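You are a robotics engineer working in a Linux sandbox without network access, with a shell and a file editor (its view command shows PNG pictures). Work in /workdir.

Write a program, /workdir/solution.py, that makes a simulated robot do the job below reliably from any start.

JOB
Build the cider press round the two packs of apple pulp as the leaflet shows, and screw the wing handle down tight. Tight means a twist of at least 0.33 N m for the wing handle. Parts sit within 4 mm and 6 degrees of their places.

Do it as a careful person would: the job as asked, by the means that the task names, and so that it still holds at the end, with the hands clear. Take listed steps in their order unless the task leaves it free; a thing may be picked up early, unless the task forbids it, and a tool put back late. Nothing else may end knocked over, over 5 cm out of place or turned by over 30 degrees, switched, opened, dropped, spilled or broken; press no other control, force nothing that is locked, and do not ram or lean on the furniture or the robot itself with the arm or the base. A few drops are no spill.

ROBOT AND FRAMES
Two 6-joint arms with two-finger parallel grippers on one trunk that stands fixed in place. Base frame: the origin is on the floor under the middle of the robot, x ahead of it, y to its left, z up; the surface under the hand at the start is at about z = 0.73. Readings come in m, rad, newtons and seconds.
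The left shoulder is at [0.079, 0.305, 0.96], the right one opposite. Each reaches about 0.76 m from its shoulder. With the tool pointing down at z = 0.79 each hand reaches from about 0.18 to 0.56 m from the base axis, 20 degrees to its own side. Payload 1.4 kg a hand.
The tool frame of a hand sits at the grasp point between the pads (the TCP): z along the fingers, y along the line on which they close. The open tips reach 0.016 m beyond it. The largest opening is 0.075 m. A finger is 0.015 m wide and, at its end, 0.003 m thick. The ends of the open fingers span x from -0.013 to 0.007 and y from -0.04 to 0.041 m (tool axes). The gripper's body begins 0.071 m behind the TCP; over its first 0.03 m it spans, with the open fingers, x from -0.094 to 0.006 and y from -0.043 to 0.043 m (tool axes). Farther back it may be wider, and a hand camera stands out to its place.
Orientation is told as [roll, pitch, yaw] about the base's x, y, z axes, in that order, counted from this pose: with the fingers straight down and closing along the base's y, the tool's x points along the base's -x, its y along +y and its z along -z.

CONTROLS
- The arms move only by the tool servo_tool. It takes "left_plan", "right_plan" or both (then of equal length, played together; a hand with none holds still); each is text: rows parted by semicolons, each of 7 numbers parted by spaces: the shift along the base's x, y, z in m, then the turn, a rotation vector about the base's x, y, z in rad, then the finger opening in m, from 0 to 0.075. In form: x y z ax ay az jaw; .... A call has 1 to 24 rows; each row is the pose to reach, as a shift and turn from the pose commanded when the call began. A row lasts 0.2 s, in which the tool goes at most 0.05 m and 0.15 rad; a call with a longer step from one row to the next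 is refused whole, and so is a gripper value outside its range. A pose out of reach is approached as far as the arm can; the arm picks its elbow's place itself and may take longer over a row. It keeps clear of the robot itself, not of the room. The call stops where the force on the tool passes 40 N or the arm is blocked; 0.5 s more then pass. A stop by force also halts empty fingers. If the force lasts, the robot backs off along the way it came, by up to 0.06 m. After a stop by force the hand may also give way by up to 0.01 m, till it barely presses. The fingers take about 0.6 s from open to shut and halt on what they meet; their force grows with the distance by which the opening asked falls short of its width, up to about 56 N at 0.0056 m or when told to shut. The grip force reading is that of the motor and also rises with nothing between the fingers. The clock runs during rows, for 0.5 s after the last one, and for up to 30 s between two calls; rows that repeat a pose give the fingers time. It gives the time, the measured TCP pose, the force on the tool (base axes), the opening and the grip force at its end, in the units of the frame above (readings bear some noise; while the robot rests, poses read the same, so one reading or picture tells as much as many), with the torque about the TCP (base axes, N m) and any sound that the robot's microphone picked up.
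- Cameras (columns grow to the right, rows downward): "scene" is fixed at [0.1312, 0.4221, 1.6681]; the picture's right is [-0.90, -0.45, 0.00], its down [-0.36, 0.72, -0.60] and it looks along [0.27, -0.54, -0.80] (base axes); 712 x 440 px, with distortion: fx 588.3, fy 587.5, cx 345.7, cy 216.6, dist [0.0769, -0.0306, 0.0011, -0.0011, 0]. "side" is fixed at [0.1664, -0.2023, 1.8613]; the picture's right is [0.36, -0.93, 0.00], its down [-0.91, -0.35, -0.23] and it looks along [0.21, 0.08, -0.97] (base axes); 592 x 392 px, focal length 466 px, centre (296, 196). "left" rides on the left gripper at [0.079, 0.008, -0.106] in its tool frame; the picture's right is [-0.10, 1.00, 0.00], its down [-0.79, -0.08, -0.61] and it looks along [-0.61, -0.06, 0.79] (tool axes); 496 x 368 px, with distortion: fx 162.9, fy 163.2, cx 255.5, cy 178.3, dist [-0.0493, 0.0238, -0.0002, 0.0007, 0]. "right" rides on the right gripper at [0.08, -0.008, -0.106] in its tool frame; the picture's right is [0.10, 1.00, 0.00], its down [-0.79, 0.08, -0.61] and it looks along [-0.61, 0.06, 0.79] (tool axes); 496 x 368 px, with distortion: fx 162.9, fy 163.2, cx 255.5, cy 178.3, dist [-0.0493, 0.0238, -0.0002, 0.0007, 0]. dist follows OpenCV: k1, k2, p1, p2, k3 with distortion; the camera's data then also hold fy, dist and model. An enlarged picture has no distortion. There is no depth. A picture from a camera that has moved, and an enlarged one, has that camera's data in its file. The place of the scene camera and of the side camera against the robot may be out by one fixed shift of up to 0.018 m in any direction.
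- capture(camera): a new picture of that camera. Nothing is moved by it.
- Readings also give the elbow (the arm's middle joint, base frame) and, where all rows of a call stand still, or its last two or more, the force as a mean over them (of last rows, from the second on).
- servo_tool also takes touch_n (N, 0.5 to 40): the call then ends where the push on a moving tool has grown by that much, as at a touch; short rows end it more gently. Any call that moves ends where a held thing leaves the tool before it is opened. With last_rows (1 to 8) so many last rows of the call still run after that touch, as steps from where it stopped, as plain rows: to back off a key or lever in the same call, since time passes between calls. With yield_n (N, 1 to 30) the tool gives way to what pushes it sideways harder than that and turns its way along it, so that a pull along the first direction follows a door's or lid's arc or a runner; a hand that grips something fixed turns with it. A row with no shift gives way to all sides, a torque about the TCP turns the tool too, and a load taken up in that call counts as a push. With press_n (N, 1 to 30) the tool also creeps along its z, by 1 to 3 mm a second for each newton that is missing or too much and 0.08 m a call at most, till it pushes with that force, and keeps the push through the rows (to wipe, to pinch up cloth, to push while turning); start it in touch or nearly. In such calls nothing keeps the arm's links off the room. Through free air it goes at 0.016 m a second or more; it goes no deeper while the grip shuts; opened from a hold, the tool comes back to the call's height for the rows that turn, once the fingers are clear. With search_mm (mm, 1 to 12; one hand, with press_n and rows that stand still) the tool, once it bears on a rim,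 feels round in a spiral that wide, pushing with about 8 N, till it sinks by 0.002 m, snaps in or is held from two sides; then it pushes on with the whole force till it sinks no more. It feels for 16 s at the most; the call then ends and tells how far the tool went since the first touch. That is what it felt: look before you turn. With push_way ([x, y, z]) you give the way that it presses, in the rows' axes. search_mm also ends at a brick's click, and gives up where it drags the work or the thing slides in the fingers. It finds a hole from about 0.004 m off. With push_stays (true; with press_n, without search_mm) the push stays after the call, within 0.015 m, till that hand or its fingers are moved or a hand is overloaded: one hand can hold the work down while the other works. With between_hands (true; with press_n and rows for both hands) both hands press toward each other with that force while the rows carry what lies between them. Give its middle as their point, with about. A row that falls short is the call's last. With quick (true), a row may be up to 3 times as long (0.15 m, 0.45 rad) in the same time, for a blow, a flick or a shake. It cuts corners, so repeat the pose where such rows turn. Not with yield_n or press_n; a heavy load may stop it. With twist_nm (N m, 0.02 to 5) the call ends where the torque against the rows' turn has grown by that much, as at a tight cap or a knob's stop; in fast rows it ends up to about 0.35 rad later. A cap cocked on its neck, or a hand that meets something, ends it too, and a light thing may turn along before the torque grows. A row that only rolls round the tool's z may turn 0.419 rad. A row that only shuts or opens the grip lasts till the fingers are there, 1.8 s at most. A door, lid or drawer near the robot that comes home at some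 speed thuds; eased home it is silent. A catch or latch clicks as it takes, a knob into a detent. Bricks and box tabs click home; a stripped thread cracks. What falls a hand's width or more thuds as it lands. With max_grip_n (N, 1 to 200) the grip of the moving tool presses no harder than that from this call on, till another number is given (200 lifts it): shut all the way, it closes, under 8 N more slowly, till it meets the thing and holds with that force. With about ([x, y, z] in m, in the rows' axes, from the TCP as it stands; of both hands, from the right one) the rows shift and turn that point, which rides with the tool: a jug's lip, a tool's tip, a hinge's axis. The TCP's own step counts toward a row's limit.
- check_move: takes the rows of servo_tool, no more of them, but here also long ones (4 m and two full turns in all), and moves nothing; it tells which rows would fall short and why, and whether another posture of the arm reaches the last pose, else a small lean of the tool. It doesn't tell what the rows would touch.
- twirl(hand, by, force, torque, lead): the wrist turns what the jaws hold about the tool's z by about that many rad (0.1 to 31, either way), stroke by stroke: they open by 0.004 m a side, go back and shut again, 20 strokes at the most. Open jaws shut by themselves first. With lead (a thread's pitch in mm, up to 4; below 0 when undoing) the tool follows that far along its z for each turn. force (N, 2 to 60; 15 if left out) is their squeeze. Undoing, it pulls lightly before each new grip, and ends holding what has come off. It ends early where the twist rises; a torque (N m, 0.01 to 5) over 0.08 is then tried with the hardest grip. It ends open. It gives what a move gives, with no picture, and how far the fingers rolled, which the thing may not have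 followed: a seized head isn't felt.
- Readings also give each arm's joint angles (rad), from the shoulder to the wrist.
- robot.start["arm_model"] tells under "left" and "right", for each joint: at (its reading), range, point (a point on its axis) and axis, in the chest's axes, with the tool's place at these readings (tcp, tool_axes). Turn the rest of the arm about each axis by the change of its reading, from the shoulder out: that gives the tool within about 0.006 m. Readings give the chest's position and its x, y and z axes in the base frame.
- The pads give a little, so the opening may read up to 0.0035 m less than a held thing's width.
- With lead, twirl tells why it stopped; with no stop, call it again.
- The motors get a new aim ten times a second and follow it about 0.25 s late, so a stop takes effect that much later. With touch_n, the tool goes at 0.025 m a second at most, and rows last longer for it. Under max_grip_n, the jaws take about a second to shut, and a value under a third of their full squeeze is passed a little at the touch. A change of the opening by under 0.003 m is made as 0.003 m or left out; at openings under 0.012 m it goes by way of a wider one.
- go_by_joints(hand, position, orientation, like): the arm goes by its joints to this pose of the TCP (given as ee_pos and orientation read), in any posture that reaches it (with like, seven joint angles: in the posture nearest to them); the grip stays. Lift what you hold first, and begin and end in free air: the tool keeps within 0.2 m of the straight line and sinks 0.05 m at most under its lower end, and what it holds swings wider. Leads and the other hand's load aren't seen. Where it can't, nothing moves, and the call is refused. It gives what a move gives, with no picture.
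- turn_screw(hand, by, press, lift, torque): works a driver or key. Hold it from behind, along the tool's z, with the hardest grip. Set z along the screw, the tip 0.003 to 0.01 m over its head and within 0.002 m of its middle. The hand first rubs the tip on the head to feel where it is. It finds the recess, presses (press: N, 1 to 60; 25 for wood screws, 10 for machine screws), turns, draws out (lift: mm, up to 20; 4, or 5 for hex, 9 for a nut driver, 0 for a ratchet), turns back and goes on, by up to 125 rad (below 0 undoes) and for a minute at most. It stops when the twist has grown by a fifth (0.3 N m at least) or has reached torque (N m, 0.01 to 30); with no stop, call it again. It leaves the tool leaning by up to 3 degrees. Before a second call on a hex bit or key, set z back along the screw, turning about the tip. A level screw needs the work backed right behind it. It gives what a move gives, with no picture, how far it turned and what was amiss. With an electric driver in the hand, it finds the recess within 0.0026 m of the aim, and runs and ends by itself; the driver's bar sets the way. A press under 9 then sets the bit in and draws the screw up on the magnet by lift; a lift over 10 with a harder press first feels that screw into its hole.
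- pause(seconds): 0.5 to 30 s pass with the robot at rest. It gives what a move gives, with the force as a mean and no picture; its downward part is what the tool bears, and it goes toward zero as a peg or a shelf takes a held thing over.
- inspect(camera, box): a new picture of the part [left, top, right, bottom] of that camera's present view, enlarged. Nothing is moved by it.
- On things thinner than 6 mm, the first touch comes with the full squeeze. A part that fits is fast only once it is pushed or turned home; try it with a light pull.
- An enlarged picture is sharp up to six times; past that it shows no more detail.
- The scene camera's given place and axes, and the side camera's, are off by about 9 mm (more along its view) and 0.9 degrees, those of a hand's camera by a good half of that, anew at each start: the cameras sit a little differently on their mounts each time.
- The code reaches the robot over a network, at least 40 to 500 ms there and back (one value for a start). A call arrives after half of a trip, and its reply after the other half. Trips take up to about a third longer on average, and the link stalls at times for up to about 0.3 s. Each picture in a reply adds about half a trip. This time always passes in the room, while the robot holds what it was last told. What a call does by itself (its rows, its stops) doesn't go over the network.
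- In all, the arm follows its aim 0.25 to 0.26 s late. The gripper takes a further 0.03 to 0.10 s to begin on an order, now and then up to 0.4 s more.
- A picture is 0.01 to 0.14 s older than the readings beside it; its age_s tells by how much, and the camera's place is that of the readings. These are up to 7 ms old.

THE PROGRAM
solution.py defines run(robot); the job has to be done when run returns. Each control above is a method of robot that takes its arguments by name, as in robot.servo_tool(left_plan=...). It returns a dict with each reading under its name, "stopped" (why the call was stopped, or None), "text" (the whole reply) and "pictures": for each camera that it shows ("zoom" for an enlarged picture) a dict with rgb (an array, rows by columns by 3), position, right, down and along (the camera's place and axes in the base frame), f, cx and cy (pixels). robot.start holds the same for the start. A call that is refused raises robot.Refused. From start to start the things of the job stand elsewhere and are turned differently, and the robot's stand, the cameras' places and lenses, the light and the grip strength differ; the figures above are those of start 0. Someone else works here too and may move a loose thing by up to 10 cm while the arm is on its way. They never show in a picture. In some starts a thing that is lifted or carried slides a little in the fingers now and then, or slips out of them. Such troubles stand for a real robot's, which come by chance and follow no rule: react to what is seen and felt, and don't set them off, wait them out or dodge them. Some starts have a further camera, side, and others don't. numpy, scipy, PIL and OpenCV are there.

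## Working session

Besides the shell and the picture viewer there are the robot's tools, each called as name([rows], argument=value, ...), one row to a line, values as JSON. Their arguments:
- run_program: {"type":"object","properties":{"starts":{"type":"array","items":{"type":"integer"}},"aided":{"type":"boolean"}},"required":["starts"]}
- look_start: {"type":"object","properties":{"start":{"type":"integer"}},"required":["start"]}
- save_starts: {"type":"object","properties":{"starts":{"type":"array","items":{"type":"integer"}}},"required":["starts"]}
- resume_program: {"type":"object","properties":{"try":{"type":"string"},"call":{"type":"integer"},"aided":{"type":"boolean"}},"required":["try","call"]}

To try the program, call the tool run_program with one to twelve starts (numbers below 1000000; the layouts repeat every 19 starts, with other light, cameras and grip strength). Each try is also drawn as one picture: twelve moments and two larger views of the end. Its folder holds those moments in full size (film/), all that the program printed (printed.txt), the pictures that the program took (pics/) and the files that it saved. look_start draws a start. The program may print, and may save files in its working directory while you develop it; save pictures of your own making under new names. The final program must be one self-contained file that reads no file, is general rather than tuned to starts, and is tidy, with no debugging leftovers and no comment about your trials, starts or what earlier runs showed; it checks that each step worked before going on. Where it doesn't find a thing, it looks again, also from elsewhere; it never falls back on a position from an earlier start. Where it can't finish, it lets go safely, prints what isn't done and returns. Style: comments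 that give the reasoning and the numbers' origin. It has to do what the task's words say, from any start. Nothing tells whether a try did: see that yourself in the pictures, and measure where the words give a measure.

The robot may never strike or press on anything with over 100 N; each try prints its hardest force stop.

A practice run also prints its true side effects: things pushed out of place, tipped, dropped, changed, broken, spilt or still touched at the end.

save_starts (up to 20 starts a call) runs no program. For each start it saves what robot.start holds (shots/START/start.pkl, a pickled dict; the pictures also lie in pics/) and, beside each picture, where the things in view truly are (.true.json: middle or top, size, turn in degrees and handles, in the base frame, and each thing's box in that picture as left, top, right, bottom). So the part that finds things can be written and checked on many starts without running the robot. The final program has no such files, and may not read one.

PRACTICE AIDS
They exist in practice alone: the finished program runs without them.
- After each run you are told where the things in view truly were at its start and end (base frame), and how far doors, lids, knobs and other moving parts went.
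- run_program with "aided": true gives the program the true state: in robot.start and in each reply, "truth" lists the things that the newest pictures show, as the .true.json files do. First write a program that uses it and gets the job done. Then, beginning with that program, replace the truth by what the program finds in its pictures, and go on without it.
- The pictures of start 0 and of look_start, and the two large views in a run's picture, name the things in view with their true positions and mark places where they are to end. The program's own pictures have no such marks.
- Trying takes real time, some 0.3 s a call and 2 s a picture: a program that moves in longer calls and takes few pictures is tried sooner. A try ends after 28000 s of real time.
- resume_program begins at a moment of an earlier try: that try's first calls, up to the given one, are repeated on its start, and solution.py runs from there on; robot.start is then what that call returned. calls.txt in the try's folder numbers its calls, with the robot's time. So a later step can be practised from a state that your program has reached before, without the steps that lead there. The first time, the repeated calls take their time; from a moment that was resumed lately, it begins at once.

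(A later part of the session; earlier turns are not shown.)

```bash
cd /workdir && cat src/l_plan.py src/l_tip.py
```

```text
# ------------------------------------------------------------------ planning
STRETCH = 0.25    # rad of reserve; with less, the arm is so nearly stretched that it pushes hard for a small error


class Seat:
    """Where a part belongs, as a pose in the pan's frame.

    `entry` is the height over that pose at which the part meets what guides it,
    and `drops` are the heights from which it may be let go.
    """

    def __init__(self, name, z, entry, drops, yaw=0.0, out=0.0):
        self.name, self.entry, self.drops = name, entry, drops
        self.local = pose(rz(yaw), rz(yaw) @ [out, 0, z])
        # It arrives over its place, and a little farther out if it has to stand beside something.
        self.aside = 0.012 * self.local[:3, 0] * (name in ("pack", "stave", "plate"))
        self.rise = 0.014 + (SPINDLE_TOP - z if name == "hoop" else entry)


def leaflet_steps():
    """The seats of the leaflet's steps 2 to 8. Heights follow from stacking the parts on the pan's floor."""
    walls, hoop, plates = SLOT_TOP - PAN_FLOOR, PAN_FLOOR + STAVE[2] - HOOP_LIP, PAN_FLOOR + PACK_H
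    block = plates + PLATE_H
    collar = block + BLOCK_H
    return [[Seat("pack", PAN_FLOOR, walls, [0.001, 0.005], a) for a in (0, math.pi)],
            [Seat("stave", PAN_FLOOR, walls, [0.001, 0.005, 0.009], (k + 0.5) * math.pi / 4, SLOT_R) for k in range(8)],
            [Seat("hoop", hoop, HOOP_LIP, [0.001, 0.005])],
            [Seat("plate", plates, hoop + HOOP_H - plates, [0.001, 0.006, 0.012], a) for a in (0, math.pi)],
            [Seat("block", block, SPINDLE_TOP - block, [0.001, 0.008, 0.016])],
            [Seat("collar", collar, SPINDLE_TOP - collar, [0.001, 0.008, 0.016])],
            [Seat("wing", SPINDLE_TOP - 0.005, 0.005, [0.0])]]


def tightness(gaps):
    """The cost of passing that close to something; the hands are known to about a millimetre."""
    return np.where(gaps > 0.001, 2 * (1 - gaps / 0.008) ** 2, np.inf)


class Station:
    """A place where a part is taken or left, and what each arm's grips cost there.

    The part has the pose `local` in `base` (None: the base frame), or any of its
    `turns` from there. It comes and goes by way of the shift `lift`, and may be
    let go from the heights `drops`; at the height `entry` it meets what guides it. At
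    first only the arm's reach is reckoned with; `examine` then tells what the obstacles leave.
    """

    def __init__(self, thing, base, local, obstacles, lift, drops=(0.0,), tolls=0.0, turns=None, entry=0.0, seat=None):
        self.thing, self.base, self.local, self.entry, self.seat = thing, base, local, entry, seat
        self.obstacles, self.lift, self.drops = obstacles, lift, drops
        self.turns = thing.kind.turns if turns is None else turns
        self.tolls = np.broadcast_to(tolls, len(self.turns))
        self.tools, self.widths, self.tables, self.ways = thing.kind.tools, thing.kind.widths, {}, {}

    def as_held(self, arm):
        """The call of an arm that has the part in its fingers already; None if that grip won't do here."""
        station = copy.copy(self)
        station.tools, station.widths = inv(self.thing.local)[None], np.array([arm.opening + 0.001])
        station.tables, station.ways = {}, {}
        station.examine(arm)
        return Call(station, arm, 0) if np.isfinite(station.costs(arm)[0]) else None

    @property
    def T(self):
        return self.base.T @ self.local if self.base else self.local

    def table(self, arm):
        """The costs [turn, grip]."""
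        if arm not in self.tables:
            tools = (self.T @ self.turns)[:, None] @ self.tools
            reserve = np.minimum(arm.solve(tools)[1], arm.solve(shifted(tools, self.lift))[1])
            reserve[tools[..., 2, 2] > 0.3] = 0
            costs = 2 * np.maximum(1 - reserve / 0.35, 0) ** 2 + 20 * np.maximum(0.15 - reserve, 0) + self.tolls[:, None]
            self.tables[arm] = np.where(reserve > 0.05, costs, np.inf)
        return self.tables[arm]

    def costs(self, arm):
        # The obstacles are likely to add something.
        return self.table(arm).min(0) + 0.4 * (arm not in self.ways)

    def examine(self, arm):
        """Find for each grip the best opening, height of release and way off, and what they cost."""
        table = self.table(arm)
        turn, grip = np.nonzero(np.isfinite(table))
        tools, widths = self.T @ self.turns[turn] @ self.tools[grip], self.widths[grip]

        def cost_of(rows, shifts, openings, part_stays=True):
            costs, parts = np.zeros(len(rows)), self.T @ self.turns[turn[rows]]
            for shift in shifts:
                q, reserve = arm.solve(shifted(tools[rows], shift))
                costs[reserve < 0.03] = np.inf
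                if (left := np.isfinite(costs)).any():
                    gaps = arm.room(q[left], openings[left], self.obstacles, 0.008)
                    for shape, poses in hand_bodies(arm.tool_at(q[left]), openings[left]) * part_stays:
                        gaps = np.minimum(gaps, clearance(shape, poses, self.thing.shape, parts[left], 0.008))
                    costs[left] = np.maximum(costs[left], tightness(gaps))
            return costs

        best, drop, opening = np.full(len(grip), np.inf), np.zeros(len(grip)), widths.copy()
        rows = np.arange(len(grip))
        rows = rows[np.isfinite(cost_of(rows, [self.drops[-1] * UP], widths + 0.007))]
        for height, (spare, extra) in itertools.product(self.drops, ((0.022, 0), (0.013, 0.1), (0.007, 0.2))):
            todo = rows[best[rows] > extra + 60 * height]
            wide = np.minimum(widths[todo] + spare, 0.075)
            costs = cost_of(todo, [height * UP], wide) + extra + 60 * height
            better = costs < best[todo]
            best[todo[better]], drop[todo[better]], opening[todo[better]] = costs[better], height, wide[better]
        best[rows] += 0.5 * cost_of(rows, [self.lift[2] * UP / 2, self.lift], widths[rows], False)
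        # Open fingers come and go along themselves, or from above.
        passage, off = np.full(len(grip), np.inf), np.zeros((len(grip), 3))
        for extra, way in ((0, -0.05 * tools[:, :3, 2]), (0.15, np.tile(0.045 * UP, (len(grip), 1)))):
            todo = np.nonzero(np.isfinite(best) & (passage > extra))[0]
            low = drop[todo, None] * UP
            costs = 0.5 * cost_of(todo, [low + s * way[todo] for s in (0.25, 0.55, 1)], opening[todo]) + extra
            better = todo[costs < passage[todo]]
            passage[todo], off[better] = np.minimum(costs, passage[todo]), way[better]
        table[turn, grip] += best + passage
        self.ways[arm] = {key: way for key, *way in zip(zip(turn, grip), drop, opening, off)}


def screwed(T, axis, angles):
    """The pose or poses T, turned down the thread round the point `axis` by each of the angles."""
    return np.array([shifted(turned(np.eye(4), -a * UP, axis), -PITCH * a / (2 * math.pi) * UP) @ T for a in angles])


class Thread(Station):
    """A place of the wing handle on the spindle; a grip is the better the farther the arm can follow it round."""

    def table(self, arm):
        if arm not in self.tables:
            table, tools = super().table(arm), (self.T @ self.turns)[:, None] @ self.tools
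            free = arm.solve(screwed(tools, self.T[:3, 3], np.arange(0, 91, 15) * DEG))[1] > STRETCH
            table += np.tensordot([3, 2, 1, 0.5, 0.4, 0.2, 0.2], 1 - np.cumprod(free, 0), 1)
        return self.tables[arm]


class Call:
    """An arm's call at a station with one of the part's grips."""

    def __init__(self, station, arm, grip):
        turn = station.table(arm)[:, grip].argmin()
        self.station, self.arm, self.turn = station, arm, station.turns[turn]
        self.grip, self.width, self.cost = station.tools[grip], station.widths[grip], station.costs(arm)[grip]
        self.drop, self.opening, self.off = station.ways[arm][turn, grip]

    @property
    def T(self):
        """The part's pose."""
        return self.station.T @ self.turn

    def tool(self, shift):
        """The tool's pose with the part, as it is held, at `shift` from its place."""
        return shifted(self.T, shift) @ inv(self.station.thing.local)

    def height(self):
        return self.station.thing.middle[2] - apply(self.T, self.station.thing.shape.middle)[2]

    def postures(self):
        """The arm's postures at the station, lifted from it, and clear of it."""
        return self.arm.solve(shifted(self.T @ self.grip, [np.zeros(3), self.station.lift, self.off, self.off + 0.05 * UP]))[0]


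def lift_of(cell, thing, T):
    """The shift that frees a part at the pose T: from the ground, from a groove or slot, or from the spindle."""
    place = apply(inv(cell.pan.T), T[:3, 3])
    if thing.name in ("hoop", "block", "collar", "wing") and norm(place[:2]) < 0.05:
        return UP * max(0.025, SPINDLE_TOP + 0.014 - place[2])
    return UP * (0.04 if thing.name == "stave" else 0.025)


def fallen(thing):
    return tilt_of(thing.T) > 35 * DEG


def source(cell, thing):
    """The station at which a thing now is; of one that has fallen over, either end may come out on top."""
    turns = thing.kind.alike if fallen(thing) else None
    return Station(thing, thing, np.eye(4), cell.obstacles(skip=[thing]), lift_of(cell, thing, thing.T), turns=turns)


def goal(cell, thing, seat, obstacles, leeway=False):
    lift = seat.rise * UP + cell.pan.T[:3, :3] @ seat.aside
    sort, turns, tolls = Station, None, 0.0
    if seat.name == "wing":
        sort, turns = Thread, cell.kinds["collar"].turns
    if seat.name == "pack" and leeway:
        # The play round a pack allows a small turn and lean, which bring the wrist 2 cm nearer.
        leans = [(0, 0), (0, 3.5), (0, -3.5), (2, 3.5), (2, -3.5)]
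        turns = np.array([turned(np.eye(4), [0, -lean * DEG, yaw * DEG], [0.025, 0, 0.06]) for lean, yaw in leans])
        tolls = [0, 1, 1, 1.5, 1.5]
    return sort(thing, cell.pan, seat.local, obstacles, lift, seat.drops, tolls, turns, seat.entry, seat)


def level_places(cell, kind, up, span):
    """Poses, each with its base, in which a part rests wholly on a board, or on the table between the boards."""
    shape, rest, places = kind.shape, resting(kind.shape, up), []
    corners = np.vstack([apply(board.T, board.shape.corners)[:, :2] for board in cell.boards()])
    spots = level_grid((cell.front(), corners[:, 1].min()), corners.max(0), 0.015).reshape(-1, 2)
    for yaw in np.arange(0, span, 30):
        T = shifted(pose(rz(yaw * DEG)) @ rest, np.c_[spots, np.full(len(spots), TABLE_Z)])
        feet = apply(T, shape.points[apply(rest, shape.points)[:, 2] < 0.004])
        beyond = [(np.abs(apply(inv(board.T), feet))[..., :2] - board.shape.high[:2]).max(2) for board in cell.boards()]
        places.append((cell.pan, T[(np.min(beyond, (0, 2)) > 0.01) & (feet[..., 0].min(1) > cell.front() + 0.025)]))
        for board, out in zip(cell.boards(), beyond):
            # The wide hoop stands firmly even with a part of it over the edge.
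            on = shifted(T[out.max(1) < (0.03 if kind.name == "hoop" else -0.003)], (board.T[2, 3] + BOARD - TABLE_Z) * UP)
            places.append((board, on[clearance(shape, shifted(on, 0.012 * UP), board.shape, board.T, 0.01) >= 0.01]))
    return places


def rests(cell, thing, obstacles, up=UP, drops=(0.001,)):
    """Stations at which a part may be left with its direction `up` upward; staves stand only in the rack's grooves."""
    turns = thing.kind.alike[up @ thing.kind.alike[:, :3, :3] @ up > 0.999]
    if grooved := up is UP and thing.name == "stave":
        rack = next(t for t in cell.boards() if t.name == "rack")
        places = [(rack, shifted(rack.T, [rack.T[:3, :3] @ [x, y, BOARD] for y in (-0.055, -0.02, 0.02, 0.055)])) for x in GROOVES]
    else:
        places = level_places(cell, thing.kind, up, 360 / len(turns))
    ground = [t.shape for t in cell.boards()] + [cell.fixtures[0][0]]
    stations, loose = [], [(shape, T) for shape, T in obstacles if shape not in ground]
    for base, poses in places:
        gaps = room([(thing.shape, poses)], loose, 0.03) if len(poses) else np.zeros(0)
        # The roomiest ones, some way apart.
        while len(gaps) and gaps.max() > 0.01:
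            T = poses[gaps.argmax()]
            lift = lift_of(cell, thing, T)
            stations.append(Station(thing, base, inv(base.T) @ T, obstacles, lift, drops, 1.2, turns, RAIL_H * grooved))
            gaps[np.linalg.norm(poses[:, :3, 3] - T[:3, 3], axis=1) < (0.02 if grooved else 0.06)] = 0
    return stations


def cheapest(arms, starts, between, ends, stops):
    """The cheapest way from one of `starts` to one of `ends`, by up to `stops` of the stations `between`.

    Returns its cost and its legs (station, station, arm, grip).
    """
    grips = starts[0].thing.kind.costs
    reached, best = [(0.0, [], station) for station in starts], (np.inf, [])
    for _ in range(stops + 1):
        onward = {}
        for arm in arms:
            leaving = np.array([cost + station.costs(arm) for cost, _, station in reached])
            first, held = leaving.argmin(0), leaving.min(0) + grips
            for station in between + ends:
                costs = held + station.costs(arm)
                grip = costs.argmin()
                if costs[grip] < onward.get(station, (np.inf,))[0]:
                    _, legs, before = reached[first[grip]]
                    onward[station] = costs[grip], legs + [(before, station, arm, grip)]
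        best = min([best] + [onward[end] for end in ends if end in onward], key=lambda way: way[0])
        if not (reached := [(*onward[station], station) for station in between if station in onward]):
            break
    return best


def best_way(cell, things, seat):
    """The cost and the legs of the best way to bring one of the things to a seat."""
    arms, best = list(cell.arms.values()), (np.inf, [])
    # Unless it is settled which of them goes, each stays in the way.
    obstacles = cell.obstacles(skip=things * (len(things) == 1))
    starts = [source(cell, thing) for thing in things]
    for stops in (0, 2):
        ends = [goal(cell, things[0], seat, obstacles, leeway=stops > 0)]
        between = rests(cell, things[0], obstacles) if stops else []
        if stops and len(things) == 1 and fallen(things[0]):
            # It may first have to be laid down again, turned another way.
            up = things[0].T[2, :3]
            between += rests(cell, things[0], obstacles, np.sign(up) * (np.abs(up) == np.abs(up).max()), (0.002, 0.007))
        for _ in range(60):
            cost, legs = cheapest(arms, starts, between, ends, stops)
            unsure = [(station, arm) for *stations, arm, _ in legs for station in stations if arm not in station.ways]
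            if not unsure:
                best = cost, legs
                break
            station, arm = min(unsure, key=lambda one: one[0] in between)
            station.examine(arm)
        # Setting down costs more than this.
        if best[0] < 3.5:
            break
    return best


def plan(cell, things, seat):
    """The next leg, as two calls, on the way of one of the things to a seat."""
    _, legs = best_way(cell, things, seat)
    if not legs and len(things) > 1:
        _, legs = min((best_way(cell, [thing], seat) for thing in things), key=lambda way: way[0])
    if not legs:
        raise Trouble(f"no grip will bring a {seat.name} to its place")
    first, second, arm, grip = legs[0]
    second.thing = first.thing
    return Call(first, arm, grip), Call(second, arm, grip)


def stave_order(cell, seats):
    """The last stave must go where there is room between all the others, and so on backward."""
    stave = next(t for t in cell.things if t.name == "stave" and not t.fitted)
    order, left = [], list(seats)
    while left:
        costs = []
        for seat in left:
            others = [(stave.shape, cell.pan.T @ other.local) for other in left if other is not seat]
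            station = goal(cell, stave, seat, cell.obstacles() + others)
            for arm in cell.arms.values():
                station.examine(arm)
            costs.append(min((station.costs(arm) + stave.kind.costs).min() for arm in cell.arms.values()))
        easy = [left[k] for k in np.argsort(costs) if costs[k] <= min(costs) + 0.5]
        order, left = easy[::-1] + order, [seat for seat in left if seat not in easy]
    return order


# --------------------------------------------------- a pack on its flat side
def on_flat_side(thing):
    return thing.name == "pack" and thing.T[2, 0] > 0.8


class Righting:
    """A way to stand up a pack that lies on its flat side, where it is too wide to grip and no finger gets under it.

    The shut fingers bear on one end. A first push takes the pack up to a board's edge and swings it round
    the corner that touches, till it is square to the edge. A second one tips it over the edge onto the board.
    `edge` is a frame on the board's upper edge with x pointing inward; `end` is the pack's z at the end that leads.
    """

    HEIGHT = 0.028    # of the fingertip over the flat side; the higher, the less it relies on friction
    # N toward the pivot, which gives the friction (a board slides at about 4), and along the way (half the weight).
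    PRESS, DRAG = 3.5, 1.5

    def __init__(self, pack, board, edge, end):
        self.pack, self.board, self.edge = pack, board, edge
        self.spot = np.array([PACK_FLAT + self.HEIGHT, 0, PACK_H - end])
        self.heading = pack.T[:3, :3] @ unit([0, 0, end - self.spot[2]])
        ahead, aside, _ = self.heading @ edge[:3, :3]
        self.skew = math.atan2(aside, ahead)
        corners = apply(pack.T, [[PACK_FLAT + BOARD, side * 0.045, end] for side in (1, -1)])
        depths = apply(inv(edge), corners)[:, 0]
        self.run = -depths.max() / max(ahead, 0.1)
        corner = corners[depths.argmax()] + self.run * self.heading
        up_to = shifted(pack.T, np.outer(np.linspace(0, 1, 4), self.run * self.heading))
        round_to = [turned(up_to[-1], -a * UP, corner) for a in np.linspace(0, self.skew, 7)]
        over = [turned(round_to[-1], a * DEG * edge[:3, 1], edge[:3, 3]) for a in range(0, 91, 6)]
        self.course = np.array([*up_to, *round_to, *over])
        self.square = abs(self.skew) < 4 * DEG and self.run < 0.005
        # The pack's poses in the push that is due, and the point about which it turns.
        self.poses = self.course[11:] if self.square else self.course[:11]
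        self.pivot = apply(over[0], [PACK_FLAT + BOARD, 0, end]) if self.square else corner

    def tip(self, R):
        """The foremost place on the end of the shut fingers, for a tool that is turned as R."""
        return np.r_[np.clip(4 * self.heading @ R, -1, 1)[:2] * [0.005, 0.003], 0.016]

    def tools(self, R):
        """The tool's poses: before the push, all through it, and after it."""
        tools = shifted(pose(R, -R @ self.tip(R)), apply(self.poses, self.spot[None])[:, 0])
        outward = (self.poses[[0, -1], :3, 2]) * (1 if self.spot[2] else -1)
        return np.array([shifted(tools[0], 0.012 * outward[0]), *tools, shifted(tools[-1], 0.02 * outward[1])])

    def push(self, arm, R):
        """Give the push step by step, so that the force has time to build up."""
        tip, tools = self.tip(R), self.tools(R)[1:-1]
        spots, extra, sink = apply(tools, tip[None])[:, 0], 0.0, 0.0
        # Once the pack is over its pivot, its weight no longer holds it back.
        drags = self.DRAG * np.cos(np.linspace(0, math.pi / 2, len(spots)) * self.square)
        for tool, spot, along, drag in zip(tools, spots, map(unit, np.gradient(spots, axis=0)), drags):
            inward = unit(self.pivot - spot)
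            # Bearing down more steeply it may press harder, but from about 8 N on the soft wrist would buckle.
            press = self.PRESS / max(norm(inward[:2]), 0.65) * inward
            for _ in range(3):
                arm.move([arm.aim_for(shifted(tool, sink * inward), press + (drag + extra) * along, tip)], 0.006)
                # The tip follows a pack that sinks, and pushes harder on one that lags: about 25 mm take a newton.
                miss = (apply(arm.T, tip) - spot) * self.square
                sink, extra = np.clip(miss @ inward, -0.006, 0.008), np.clip(extra - 40 * miss @ along, -1, 1.5)
                if miss @ along > -0.005:
                    break


def best_righting(cell, pack):
    """The best way to stand a pack up at any edge of a board, with the arm and the turn of its tool."""
    obstacles, choices = cell.obstacles(skip=[pack]), []
    for board, side, end in itertools.product(cell.boards(), range(4), (0, PACK_H)):
        facing = rz(side * math.pi / 2)
        half_depth, half_length, _ = np.abs(board.shape.high @ facing)
        way = Righting(pack, board, board.T @ pose(facing, facing @ [-half_depth, 0, BOARD]), end)
        along = apply(inv(way.edge) @ way.course[-1], pack.shape.middle)[1]
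        if (abs(way.skew) > 60 * DEG or not -0.015 < way.run < 0.1 or abs(along) > half_length - 0.02
                or room([(pack.shape, shifted(way.course, 0.01 * UP))], obstacles, 0.002).min() < -0.003):
            continue
        for arm, lean, aside, roll in itertools.product(cell.arms.values(), (0, 12, 25, 40), (0, -15, 15, -30, 30), range(0, 360, 15)):
            R = rz(yaw_of(way.edge) + way.skew / 2) @ ry(-lean * DEG) @ rx(aside * DEG) @ rz(roll * DEG) @ TOOL_DOWN
            tools = way.tools(R)
            q, reserve = arm.solve(np.vstack([tools, shifted(tools[:1], 0.03 * UP)]))
            if reserve.min() > 0.1 and room(hand_bodies(tools[1:2], np.zeros(1)), [(pack.shape, pack.T)], 0.002)[0] > -0.002:
                cost = tightness(arm.room(q[::2], 0, obstacles, 0.008).min()) + 2 * max(0, 1 - reserve.min() / 0.5) ** 2
                choices.append((cost + abs(way.skew) + 20 * way.run + (abs(aside) + abs(lean - 25)) / 150, way, arm, R))
    cost, *best = min(choices, key=lambda choice: choice[0], default=[np.inf])
    if cost == np.inf:
        raise Trouble("a pack lies on its flat side where it can't be stood up")
    return best
```

```bash
cd /workdir && cat src/m_work.py src/z_job.py
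```

```text
# ------------------------------------------------------------------ handling
WEIGHTS = {"pack": 2.7, "stave": 0.4, "hoop": 1.8, "plate": 0.5, "block": 0.6, "collar": 1.1, "wing": 2.4}    # N


def support(fits):
    """The share of good ones among the fits; one that saw little of the thing counts less."""
    return np.average([0] + [fit.good for fit in fits], weights=[0.1] + [min(fit.stretches, 20) for fit in fits])


class Worker:
    """Takes, carries and seats parts."""

    def __init__(self, cell, scout):
        self.cell, self.scout, self.width = cell, scout, 0.0

    def shows(self, thing, base, point, enough, wider=False):
        """Measure a thing against `base`; returns whether it shows where it should, or with `wider` near there."""
        if (there := support(self.cell.measure(thing, base, point, enough)) > 0.45) or not wider:
            return there
        thing.loosen(spread6(6, 8), pose(None, thing.middle))
        pts = thing.middle + 1.4 * (apply(thing.T, thing.shape.points) - thing.middle)
        with self.cell.all_views(pts, [base] * isinstance(base, Thing)) as shots:
            return support(self.cell.reconcile(thing, shots)) > 0.55

    def make_room(self, arm, postures, pts):
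        """Have the other arm out of the way of an arm's postures, with its camera on the points."""
        cell, other = self.cell, self.cell.other(arm)
        shun = [(shape, T) for shape, poses in arm.bodies(postures, np.full(len(postures), 0.075)) for T in poses]
        frames = other.stand @ links(other.hand, other.q[None])
        if (other.room(other.q[None], 0.075, shun, 0.03)[0] < 0.03 or shadow(cell, frames, pts)[0] > 0.2
                or sight(cell.cameras[other.hand], frames, pts)[0].min() == 0):
            park(cell, other, pts, shun)

    def set_fingers(self, arm, opening):
        """Change the opening, first drawing the hand away if the fingers would sweep over something."""
        if abs(arm.opening - opening) < 0.002:
            return
        sweep = np.linspace(arm.opening, opening, 4)
        for back, up in ((0, 0), (0, 0.03), (0.03, 0.03), (0, 0.06), (0.05, 0.06), (0.08, 0.1)):
            T = shifted(arm.T, [-back, 0, up])
            q, reserve = arm.solve(T)
            if reserve > 0.02 and arm.room(np.tile(q, (4, 1)), sweep, self.cell.obstacles(arm), 0.006).min() >= 0.006:
                if up:
                    travel(self.cell, arm, T)
                break
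        arm.fingers(opening)

    def holds(self, arm):
        # The pads give by up to 3.5 mm, and packs are lumpy.
        return max(self.width - 0.008, 0.3 * self.width) < arm.opening < self.width + 0.005

    def grasp(self, call):
        """Close the fingers on a part."""
        arm, thing, grip = call.arm, call.station.thing, call.grip
        thing.relabel(call.turn)
        self.set_fingers(arm, call.opening)
        travel(self.cell, arm, shifted(thing.T @ grip, call.off))
        for share, within in ((0.45, 0.002), (0, 0.0012)):
            thing.loosen(spread6([1.5, 1.5, 0.3], [0.3, 0.3, 1.5]), pose(None, thing.middle))
            if not self.shows(thing, arm, grip[:3, 3], within):
                raise Trouble(f"the {thing.name} is not where it was")
            arm.settle(shifted(thing.T @ grip, share * call.off), within)
        self.width = call.width
        arm.fingers(0)
        if not self.holds(arm):
            arm.fingers(call.opening)
            arm.line(shifted(arm.T, call.off))
            raise Trouble(f"the fingers have missed the {thing.name}")

    def take(self, call):
        cell, arm, thing, grip = self.cell, call.arm, call.station.thing, call.grip
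        self.grasp(call)
        # Closing, the pads have centred the part and turned it flat against them, unless they meet it aslant.
        thing.attach(arm)
        thing.loosen(spread6([1, 4, 1], [4, 2, 4]), arm.T)
        A, rough, aslant = adjoint(inv(grip)), 1 + 1000 * thing.kind.rough, np.abs(grip[:3, 1]).max() < 0.99
        firm = 1 / spread6([4, 0.4 * rough, 4], np.array([0.6 * rough, 6, 0.6 * rough]) + 4 * aslant) ** 2
        cell.belief.fuse(thing, arm, inv(grip), A.T @ np.diag(firm) @ A)
        arm.held, arm.load = thing, (WEIGHTS[thing.name], apply(thing.local, thing.shape.middle))
        arm.line(shifted(arm.T, call.station.lift), 0.008)

    def in_hand(self, call, base, enough):
        """Measure the held part against `base`; returns the call as it suits the way the part now sits."""
        arm, thing = call.arm, call.arm.held
        # It may have slid between the pads, or turned about the line on which they close.
        thing.loosen(spread6([1.5, 0.1, 1.5], [0.3, 2, 0.3]), arm.T)
        if not (self.holds(arm) and self.shows(thing, base, thing.shape.middle * [1, 1, 0], enough, wider=True)):
            raise Trouble(f"the {thing.name} is not in the fingers as it was")
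        shift, turn = gap(inv(thing.local), call.grip)
        if norm(shift) > 0.003 or norm(turn) > 3 * DEG:
            call = call.station.as_held(arm)
        if call is None:
            raise Trouble(f"the {thing.name} has shifted too far in the fingers")
        return call

    def carry(self, call):
        """Bring the held part over its place."""
        call = self.in_hand(call, call.arm, 0.002)
        travel(self.cell, call.arm, call.tool(call.station.lift))
        return self.in_hand(call, call.station.base, 0.001)

    def lower(self, call, height, steer):
        """Lower the held part to `height` over its place; returns if it got there.

        If it catches, it is pushed and shaken a little, and `steer`, the aim's offset, is changed against its error.
        """
        arm, foot, push = call.arm, call.arm.held.shape.middle * [1, 1, 0], 0.0
        for k, radius in enumerate((0, 0, 0.0015, 0.003, 0)):
            if call.height() < height + 0.002:
                break
            # The joints' friction holds the hand back by some millimetres, so it is then asked to go deeper.
            depth = height - 0.003 * k
            if k > 1 or (k and call.height() > height + 0.005):
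                # A lower aim alone would bend the wrist and cock the part, so the push is put in as a force.
                depth, push = call.height() - 0.002, 1.5 * k
                if 0 < call.station.entry < call.height() + 0.002:
                    # It stands on the rim, where it slides only under a light push.
                    push = 1.0
                    steer[:2] -= np.clip((apply(arm.held.T, foot) - apply(call.T, foot))[:2] / 2, -0.0015, 0.0015)
            aim = arm.aim_for(call.tool(steer + depth * UP), -push * UP, apply(arm.held.local, foot))
            circle = [shifted(aim, radius * rz(a)[:, 0]) for a in np.arange(9) * math.pi / 4] if radius else []
            arm.move([*circle, aim], 0.004)
        there = call.height() < height + 0.002
        if push:
            arm.move([arm.aim_for(call.tool(steer + call.height() * UP))], 0.008)
        return there

    def put(self, call, careful=True):
        """Set the held part down in its place, and let go; with care, only as long as it shows in the fingers."""
        arm, thing, seat, base = call.arm, call.arm.held, call.station.seat, call.station.base
        foot, entry, steer = thing.shape.middle * [1, 1, 0], max(call.station.entry, call.drop), np.zeros(3)
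        for _ in range(4):
            arm.settle(call.tool((entry + 0.006) * UP), 0.0012, apply(thing.local, foot))
            with contextlib.suppress(*[Trouble] * (not careful)):
                call = self.in_hand(call, base, 0.0005 if call.station.entry else 0.0015)
            arm.settle(call.tool((entry + 0.004) * UP), 0.0007, apply(thing.local, foot))
            arm.trim -= arm.stale_trim()
            if all(self.lower(call, height - 0.001, steer) for height in (max(entry - 0.006, call.drop), call.drop)):
                if seat and seat.name == "wing":
                    self.start_thread(call)
                return self.let_go(call)
            arm.line(call.tool((entry + 0.008) * UP), 0.008)
            # What it caught on stands loose, and may have been pushed.
            base.loosen(spread6([2, 2, 0], [0, 0, 0.5]))
            steer *= 0.5
        raise Trouble(f"the {thing.name} won't go home")

    def start_thread(self, call):
        """Press the held wing handle on the spindle, and turn it by up to a quarter so that the thread takes."""
        arm, hub = call.arm, apply(call.arm.held.local, [0, 0, 0])
        stroke = screwed(arm.T, self.cell.pan.T[:3, 3], np.arange(0, 91, 5) * DEG)
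        q, reserve = arm.solve(stroke)
        free = (reserve > STRETCH) & (arm.room(q, call.opening, self.cell.obstacles(arm), 0.004) > 0.002)
        stroke = stroke[:1 + np.cumprod(free[1:]).sum()]
        for tools in (stroke[:1], stroke):
            arm.move([arm.aim_for(T, -5 * UP, hub) for T in tools], 0.012)
        arm.move([arm.aim_for(arm.T)], 0.004)
        call.off = stroke[-1, :3, :3] @ stroke[0, :3, :3].T @ call.off

    def let_go(self, call):
        arm, thing = call.arm, call.arm.held
        # Relieved of the weight, the arm would spring up.
        before = arm.aim_for(arm.T)
        arm.load = 0.0, np.zeros(3)
        arm.move([arm.aim_for(arm.T) @ inv(before) @ arm.aim], 0.008)
        fall = call.height()
        arm.release()
        thing.local = shifted(thing.T, -fall * UP)
        thing.loosen(spread6(1.5, 1.5))
        arm.fingers(call.opening)
        arm.retrim()
        arm.line(shifted(arm.T, call.off), 0.01)

    def seated(self, thing, seat):
        """Whether a part is within the 4 mm and 6 degrees that the job allows, less what the cameras may be out."""
        place = self.cell.pan.T @ seat.local
        if seat.name in ("collar", "wing"):
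            turn = tilt_of(thing.T)
        else:
            turn = min(norm(gap(place @ T, thing.T)[1]) for T in thing.kind.turns)
        return norm(thing.middle - apply(place, thing.shape.middle)) < 0.0038 and turn < 5 * DEG

    def lift_clear(self, arm):
        """Draw the held part straight up, if it is still between others, in a slot or on the spindle."""
        thing = arm.held
        if room([(thing.shape, thing.T[None])], self.cell.obstacles(arm), 0.004)[0] < 0.004:
            with contextlib.suppress(Trouble):
                arm.line(shifted(arm.T, lift_of(self.cell, thing, thing.T)), 0.008)

    def set_down(self, arm):
        """Get rid of the held part at a free place: upright if the grip allows, else just as it is held."""
        cell, thing = self.cell, arm.held
        for up, drops in ((UP, (0.001, 0.005)), (thing.T[2, :3], (0.002, 0.01, 0.025))):
            calls = [station.as_held(arm) for station in rests(cell, thing, cell.obstacles(), up, drops)]
            for call in sorted(filter(None, calls), key=lambda call: call.cost)[:3]:
                with contextlib.suppress(Trouble):
                    if arm.held and self.holds(arm):
                        travel(cell, arm, call.tool(call.station.lift))
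                        self.put(call, careful=False)
            if not (arm.held and self.holds(arm)):
                return
        # With no way to a free place, it is left on whatever is right below.
        q, reserve = arm.solve(tools := shifted(arm.T, np.outer(np.arange(0, -0.3, -0.003), UP)))
        free = (reserve > 0.02) & (arm.room(q, arm.opening, cell.obstacles(arm), 0.002, (thing.shape, thing.local)) > 0.001)
        with contextlib.suppress(Trouble):
            arm.line(tools[np.cumprod(free[1:]).sum()], 0.008)
        arm.fingers(arm.opening + 0.012)

    def withdraw(self, arm):
        """Raise the hand over all that may stand on the table."""
        up = max(0.04, TABLE_Z + 0.16 - arm.T[2, 3])
        for back in (0, 0.04, 0.08, 0.12, -0.04):
            with contextlib.suppress(Trouble):
                return travel(self.cell, arm, shifted(arm.T, [-back, 0, up]))

    def whereabouts(self, thing):
        """Look at a part that has been let go, and search for it if it isn't there; returns the part."""
        cell = self.cell
        # The pan and the boards stand loose, and may have been nudged.
        for base in (cell.pan, *cell.boards()):
            base.loosen(spread6([0.3, 0.3, 0], [0, 0, 0.15]))
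        if self.shows(thing, cell.pan, thing.shape.middle, 0.0007, wider=True):
            return thing
        # It may be anywhere within 10 cm and more, so the hands keep over that ground.
        spot = np.r_[thing.middle[:2], TABLE_Z]
        cell.forget(thing)
        cell.fixtures.append((box_shape(-0.14, 0.14, -0.14, 0.14, 0, 0.12, step=0.1), pose(None, spot)))
        try:
            return self.scout.find([thing.name], spot)[0]
        finally:
            del cell.fixtures[-1]

    def recover(self, arm, thing):
        """After a mishap, empty the hand and draw it away."""
        if arm.held and self.holds(arm):
            self.lift_clear(arm)
            self.set_down(arm)
        arm.release()
        self.withdraw(arm)
        thing.loosen(spread6(1.5, 1.5))

    def move_on(self, things, seat):
        """Take one of the things a leg on its way to a seat; returns it."""
        first, second = plan(self.cell, things, seat)
        arm, thing, ends = first.arm, first.station.thing, [first.postures(), second.postures()]
        try:
            self.make_room(arm, np.vstack([*ends, np.linspace(ends[0][1], ends[1][1], 6)]), apply(second.T, thing.shape.corners))
            self.take(first)
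            self.put(self.carry(second))
        except Trouble:
            thing.kind.mistrust(first.grip)
            self.recover(arm, thing)
        return thing

    def stand_up(self, pack):
        """Give a pack on its flat side the next of the pushes that stand it up; returns it."""
        cell = self.cell
        way, arm, R = best_righting(cell, pack)
        tools, board = way.tools(R), way.board
        try:
            self.make_room(arm, arm.solve(tools)[0], apply(pack.T, pack.shape.corners))
            self.set_fingers(arm, 0)
            travel(cell, arm, shifted(tools[0], 0.03 * UP))
            if not self.shows(pack, arm, way.spot, 0.002) or norm(pack.middle - apply(way.course[0], pack.shape.middle)) > 0.004:
                return pack
            arm.settle(tools[0], 0.002)
            pack.reset(None, way.poses[-1], spread6(3, 3))
            way.push(arm, R)
            arm.line(tools[-1], 0.008)
        except Trouble:
            pack.loosen(spread6(3, 3))
        self.withdraw(arm)
        # The board is loose, and may have slid a little with all that stands on it.
        for thing in cell.things:
            if thing not in (pack, board) and (np.abs(apply(inv(board.T), thing.middle)) < board.shape.high)[:2].all():
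                thing.attach(board)
        board.loosen(spread6([3, 3, 0], [0, 0, 1]))
        cell.measure(board, cell.pan, board.shape.middle, 0.002)
        return pack

    def fill(self, seat):
        """Bring a part to a seat, by as many legs and tries as it takes; returns the part."""
        things = [t for t in self.cell.things if t.name == seat.name and not t.fitted]
        for _ in range(14):
            handy = [t for t in things if not on_flat_side(t)]
            thing = self.whereabouts(self.move_on(handy, seat) if handy else self.stand_up(things[0]))
            if self.seated(thing, seat):
                thing.fitted = True
                thing.attach(self.cell.pan)
                return thing
            things = [thing]
        raise Trouble(f"a {seat.name} could not be fitted")


# ------------------------------------------------------------------- the job
def stand_clear(worker):
    """Set down whatever a hand still holds, and take both hands away from the press."""
    cell = worker.cell
    for arm in cell.arms.values():
        with contextlib.suppress(Trouble, cell.robot.Refused):
            if arm.held and worker.holds(arm):
                worker.set_down(arm)
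            arm.release()
            if cell.pan:
                park(cell, arm, patch(cell.pan.T[:3, 3], 0.1, 0.1, 0.2))


def run(robot):
    cell = Cell(robot)
    worker = Worker(cell, Scout(cell))
    steps = leaflet_steps()
    try:
        worker.scout.set_out()
        while steps:
            seats = stave_order(cell, steps[0]) if steps[0][0].name == "stave" else steps[0]
            for seat in seats:
                part = worker.fill(seat)
            if part.name == "wing":
                Handle(worker, part).screw_down()
            del steps[0]
        print("The press is built and the wing handle is tight.")
    except (Trouble, robot.Refused) as trouble:
        print(f"Stopped, as {trouble}. Not done: " + ", ".join(seats[0].name for seats in steps))
    stand_clear(worker)
```

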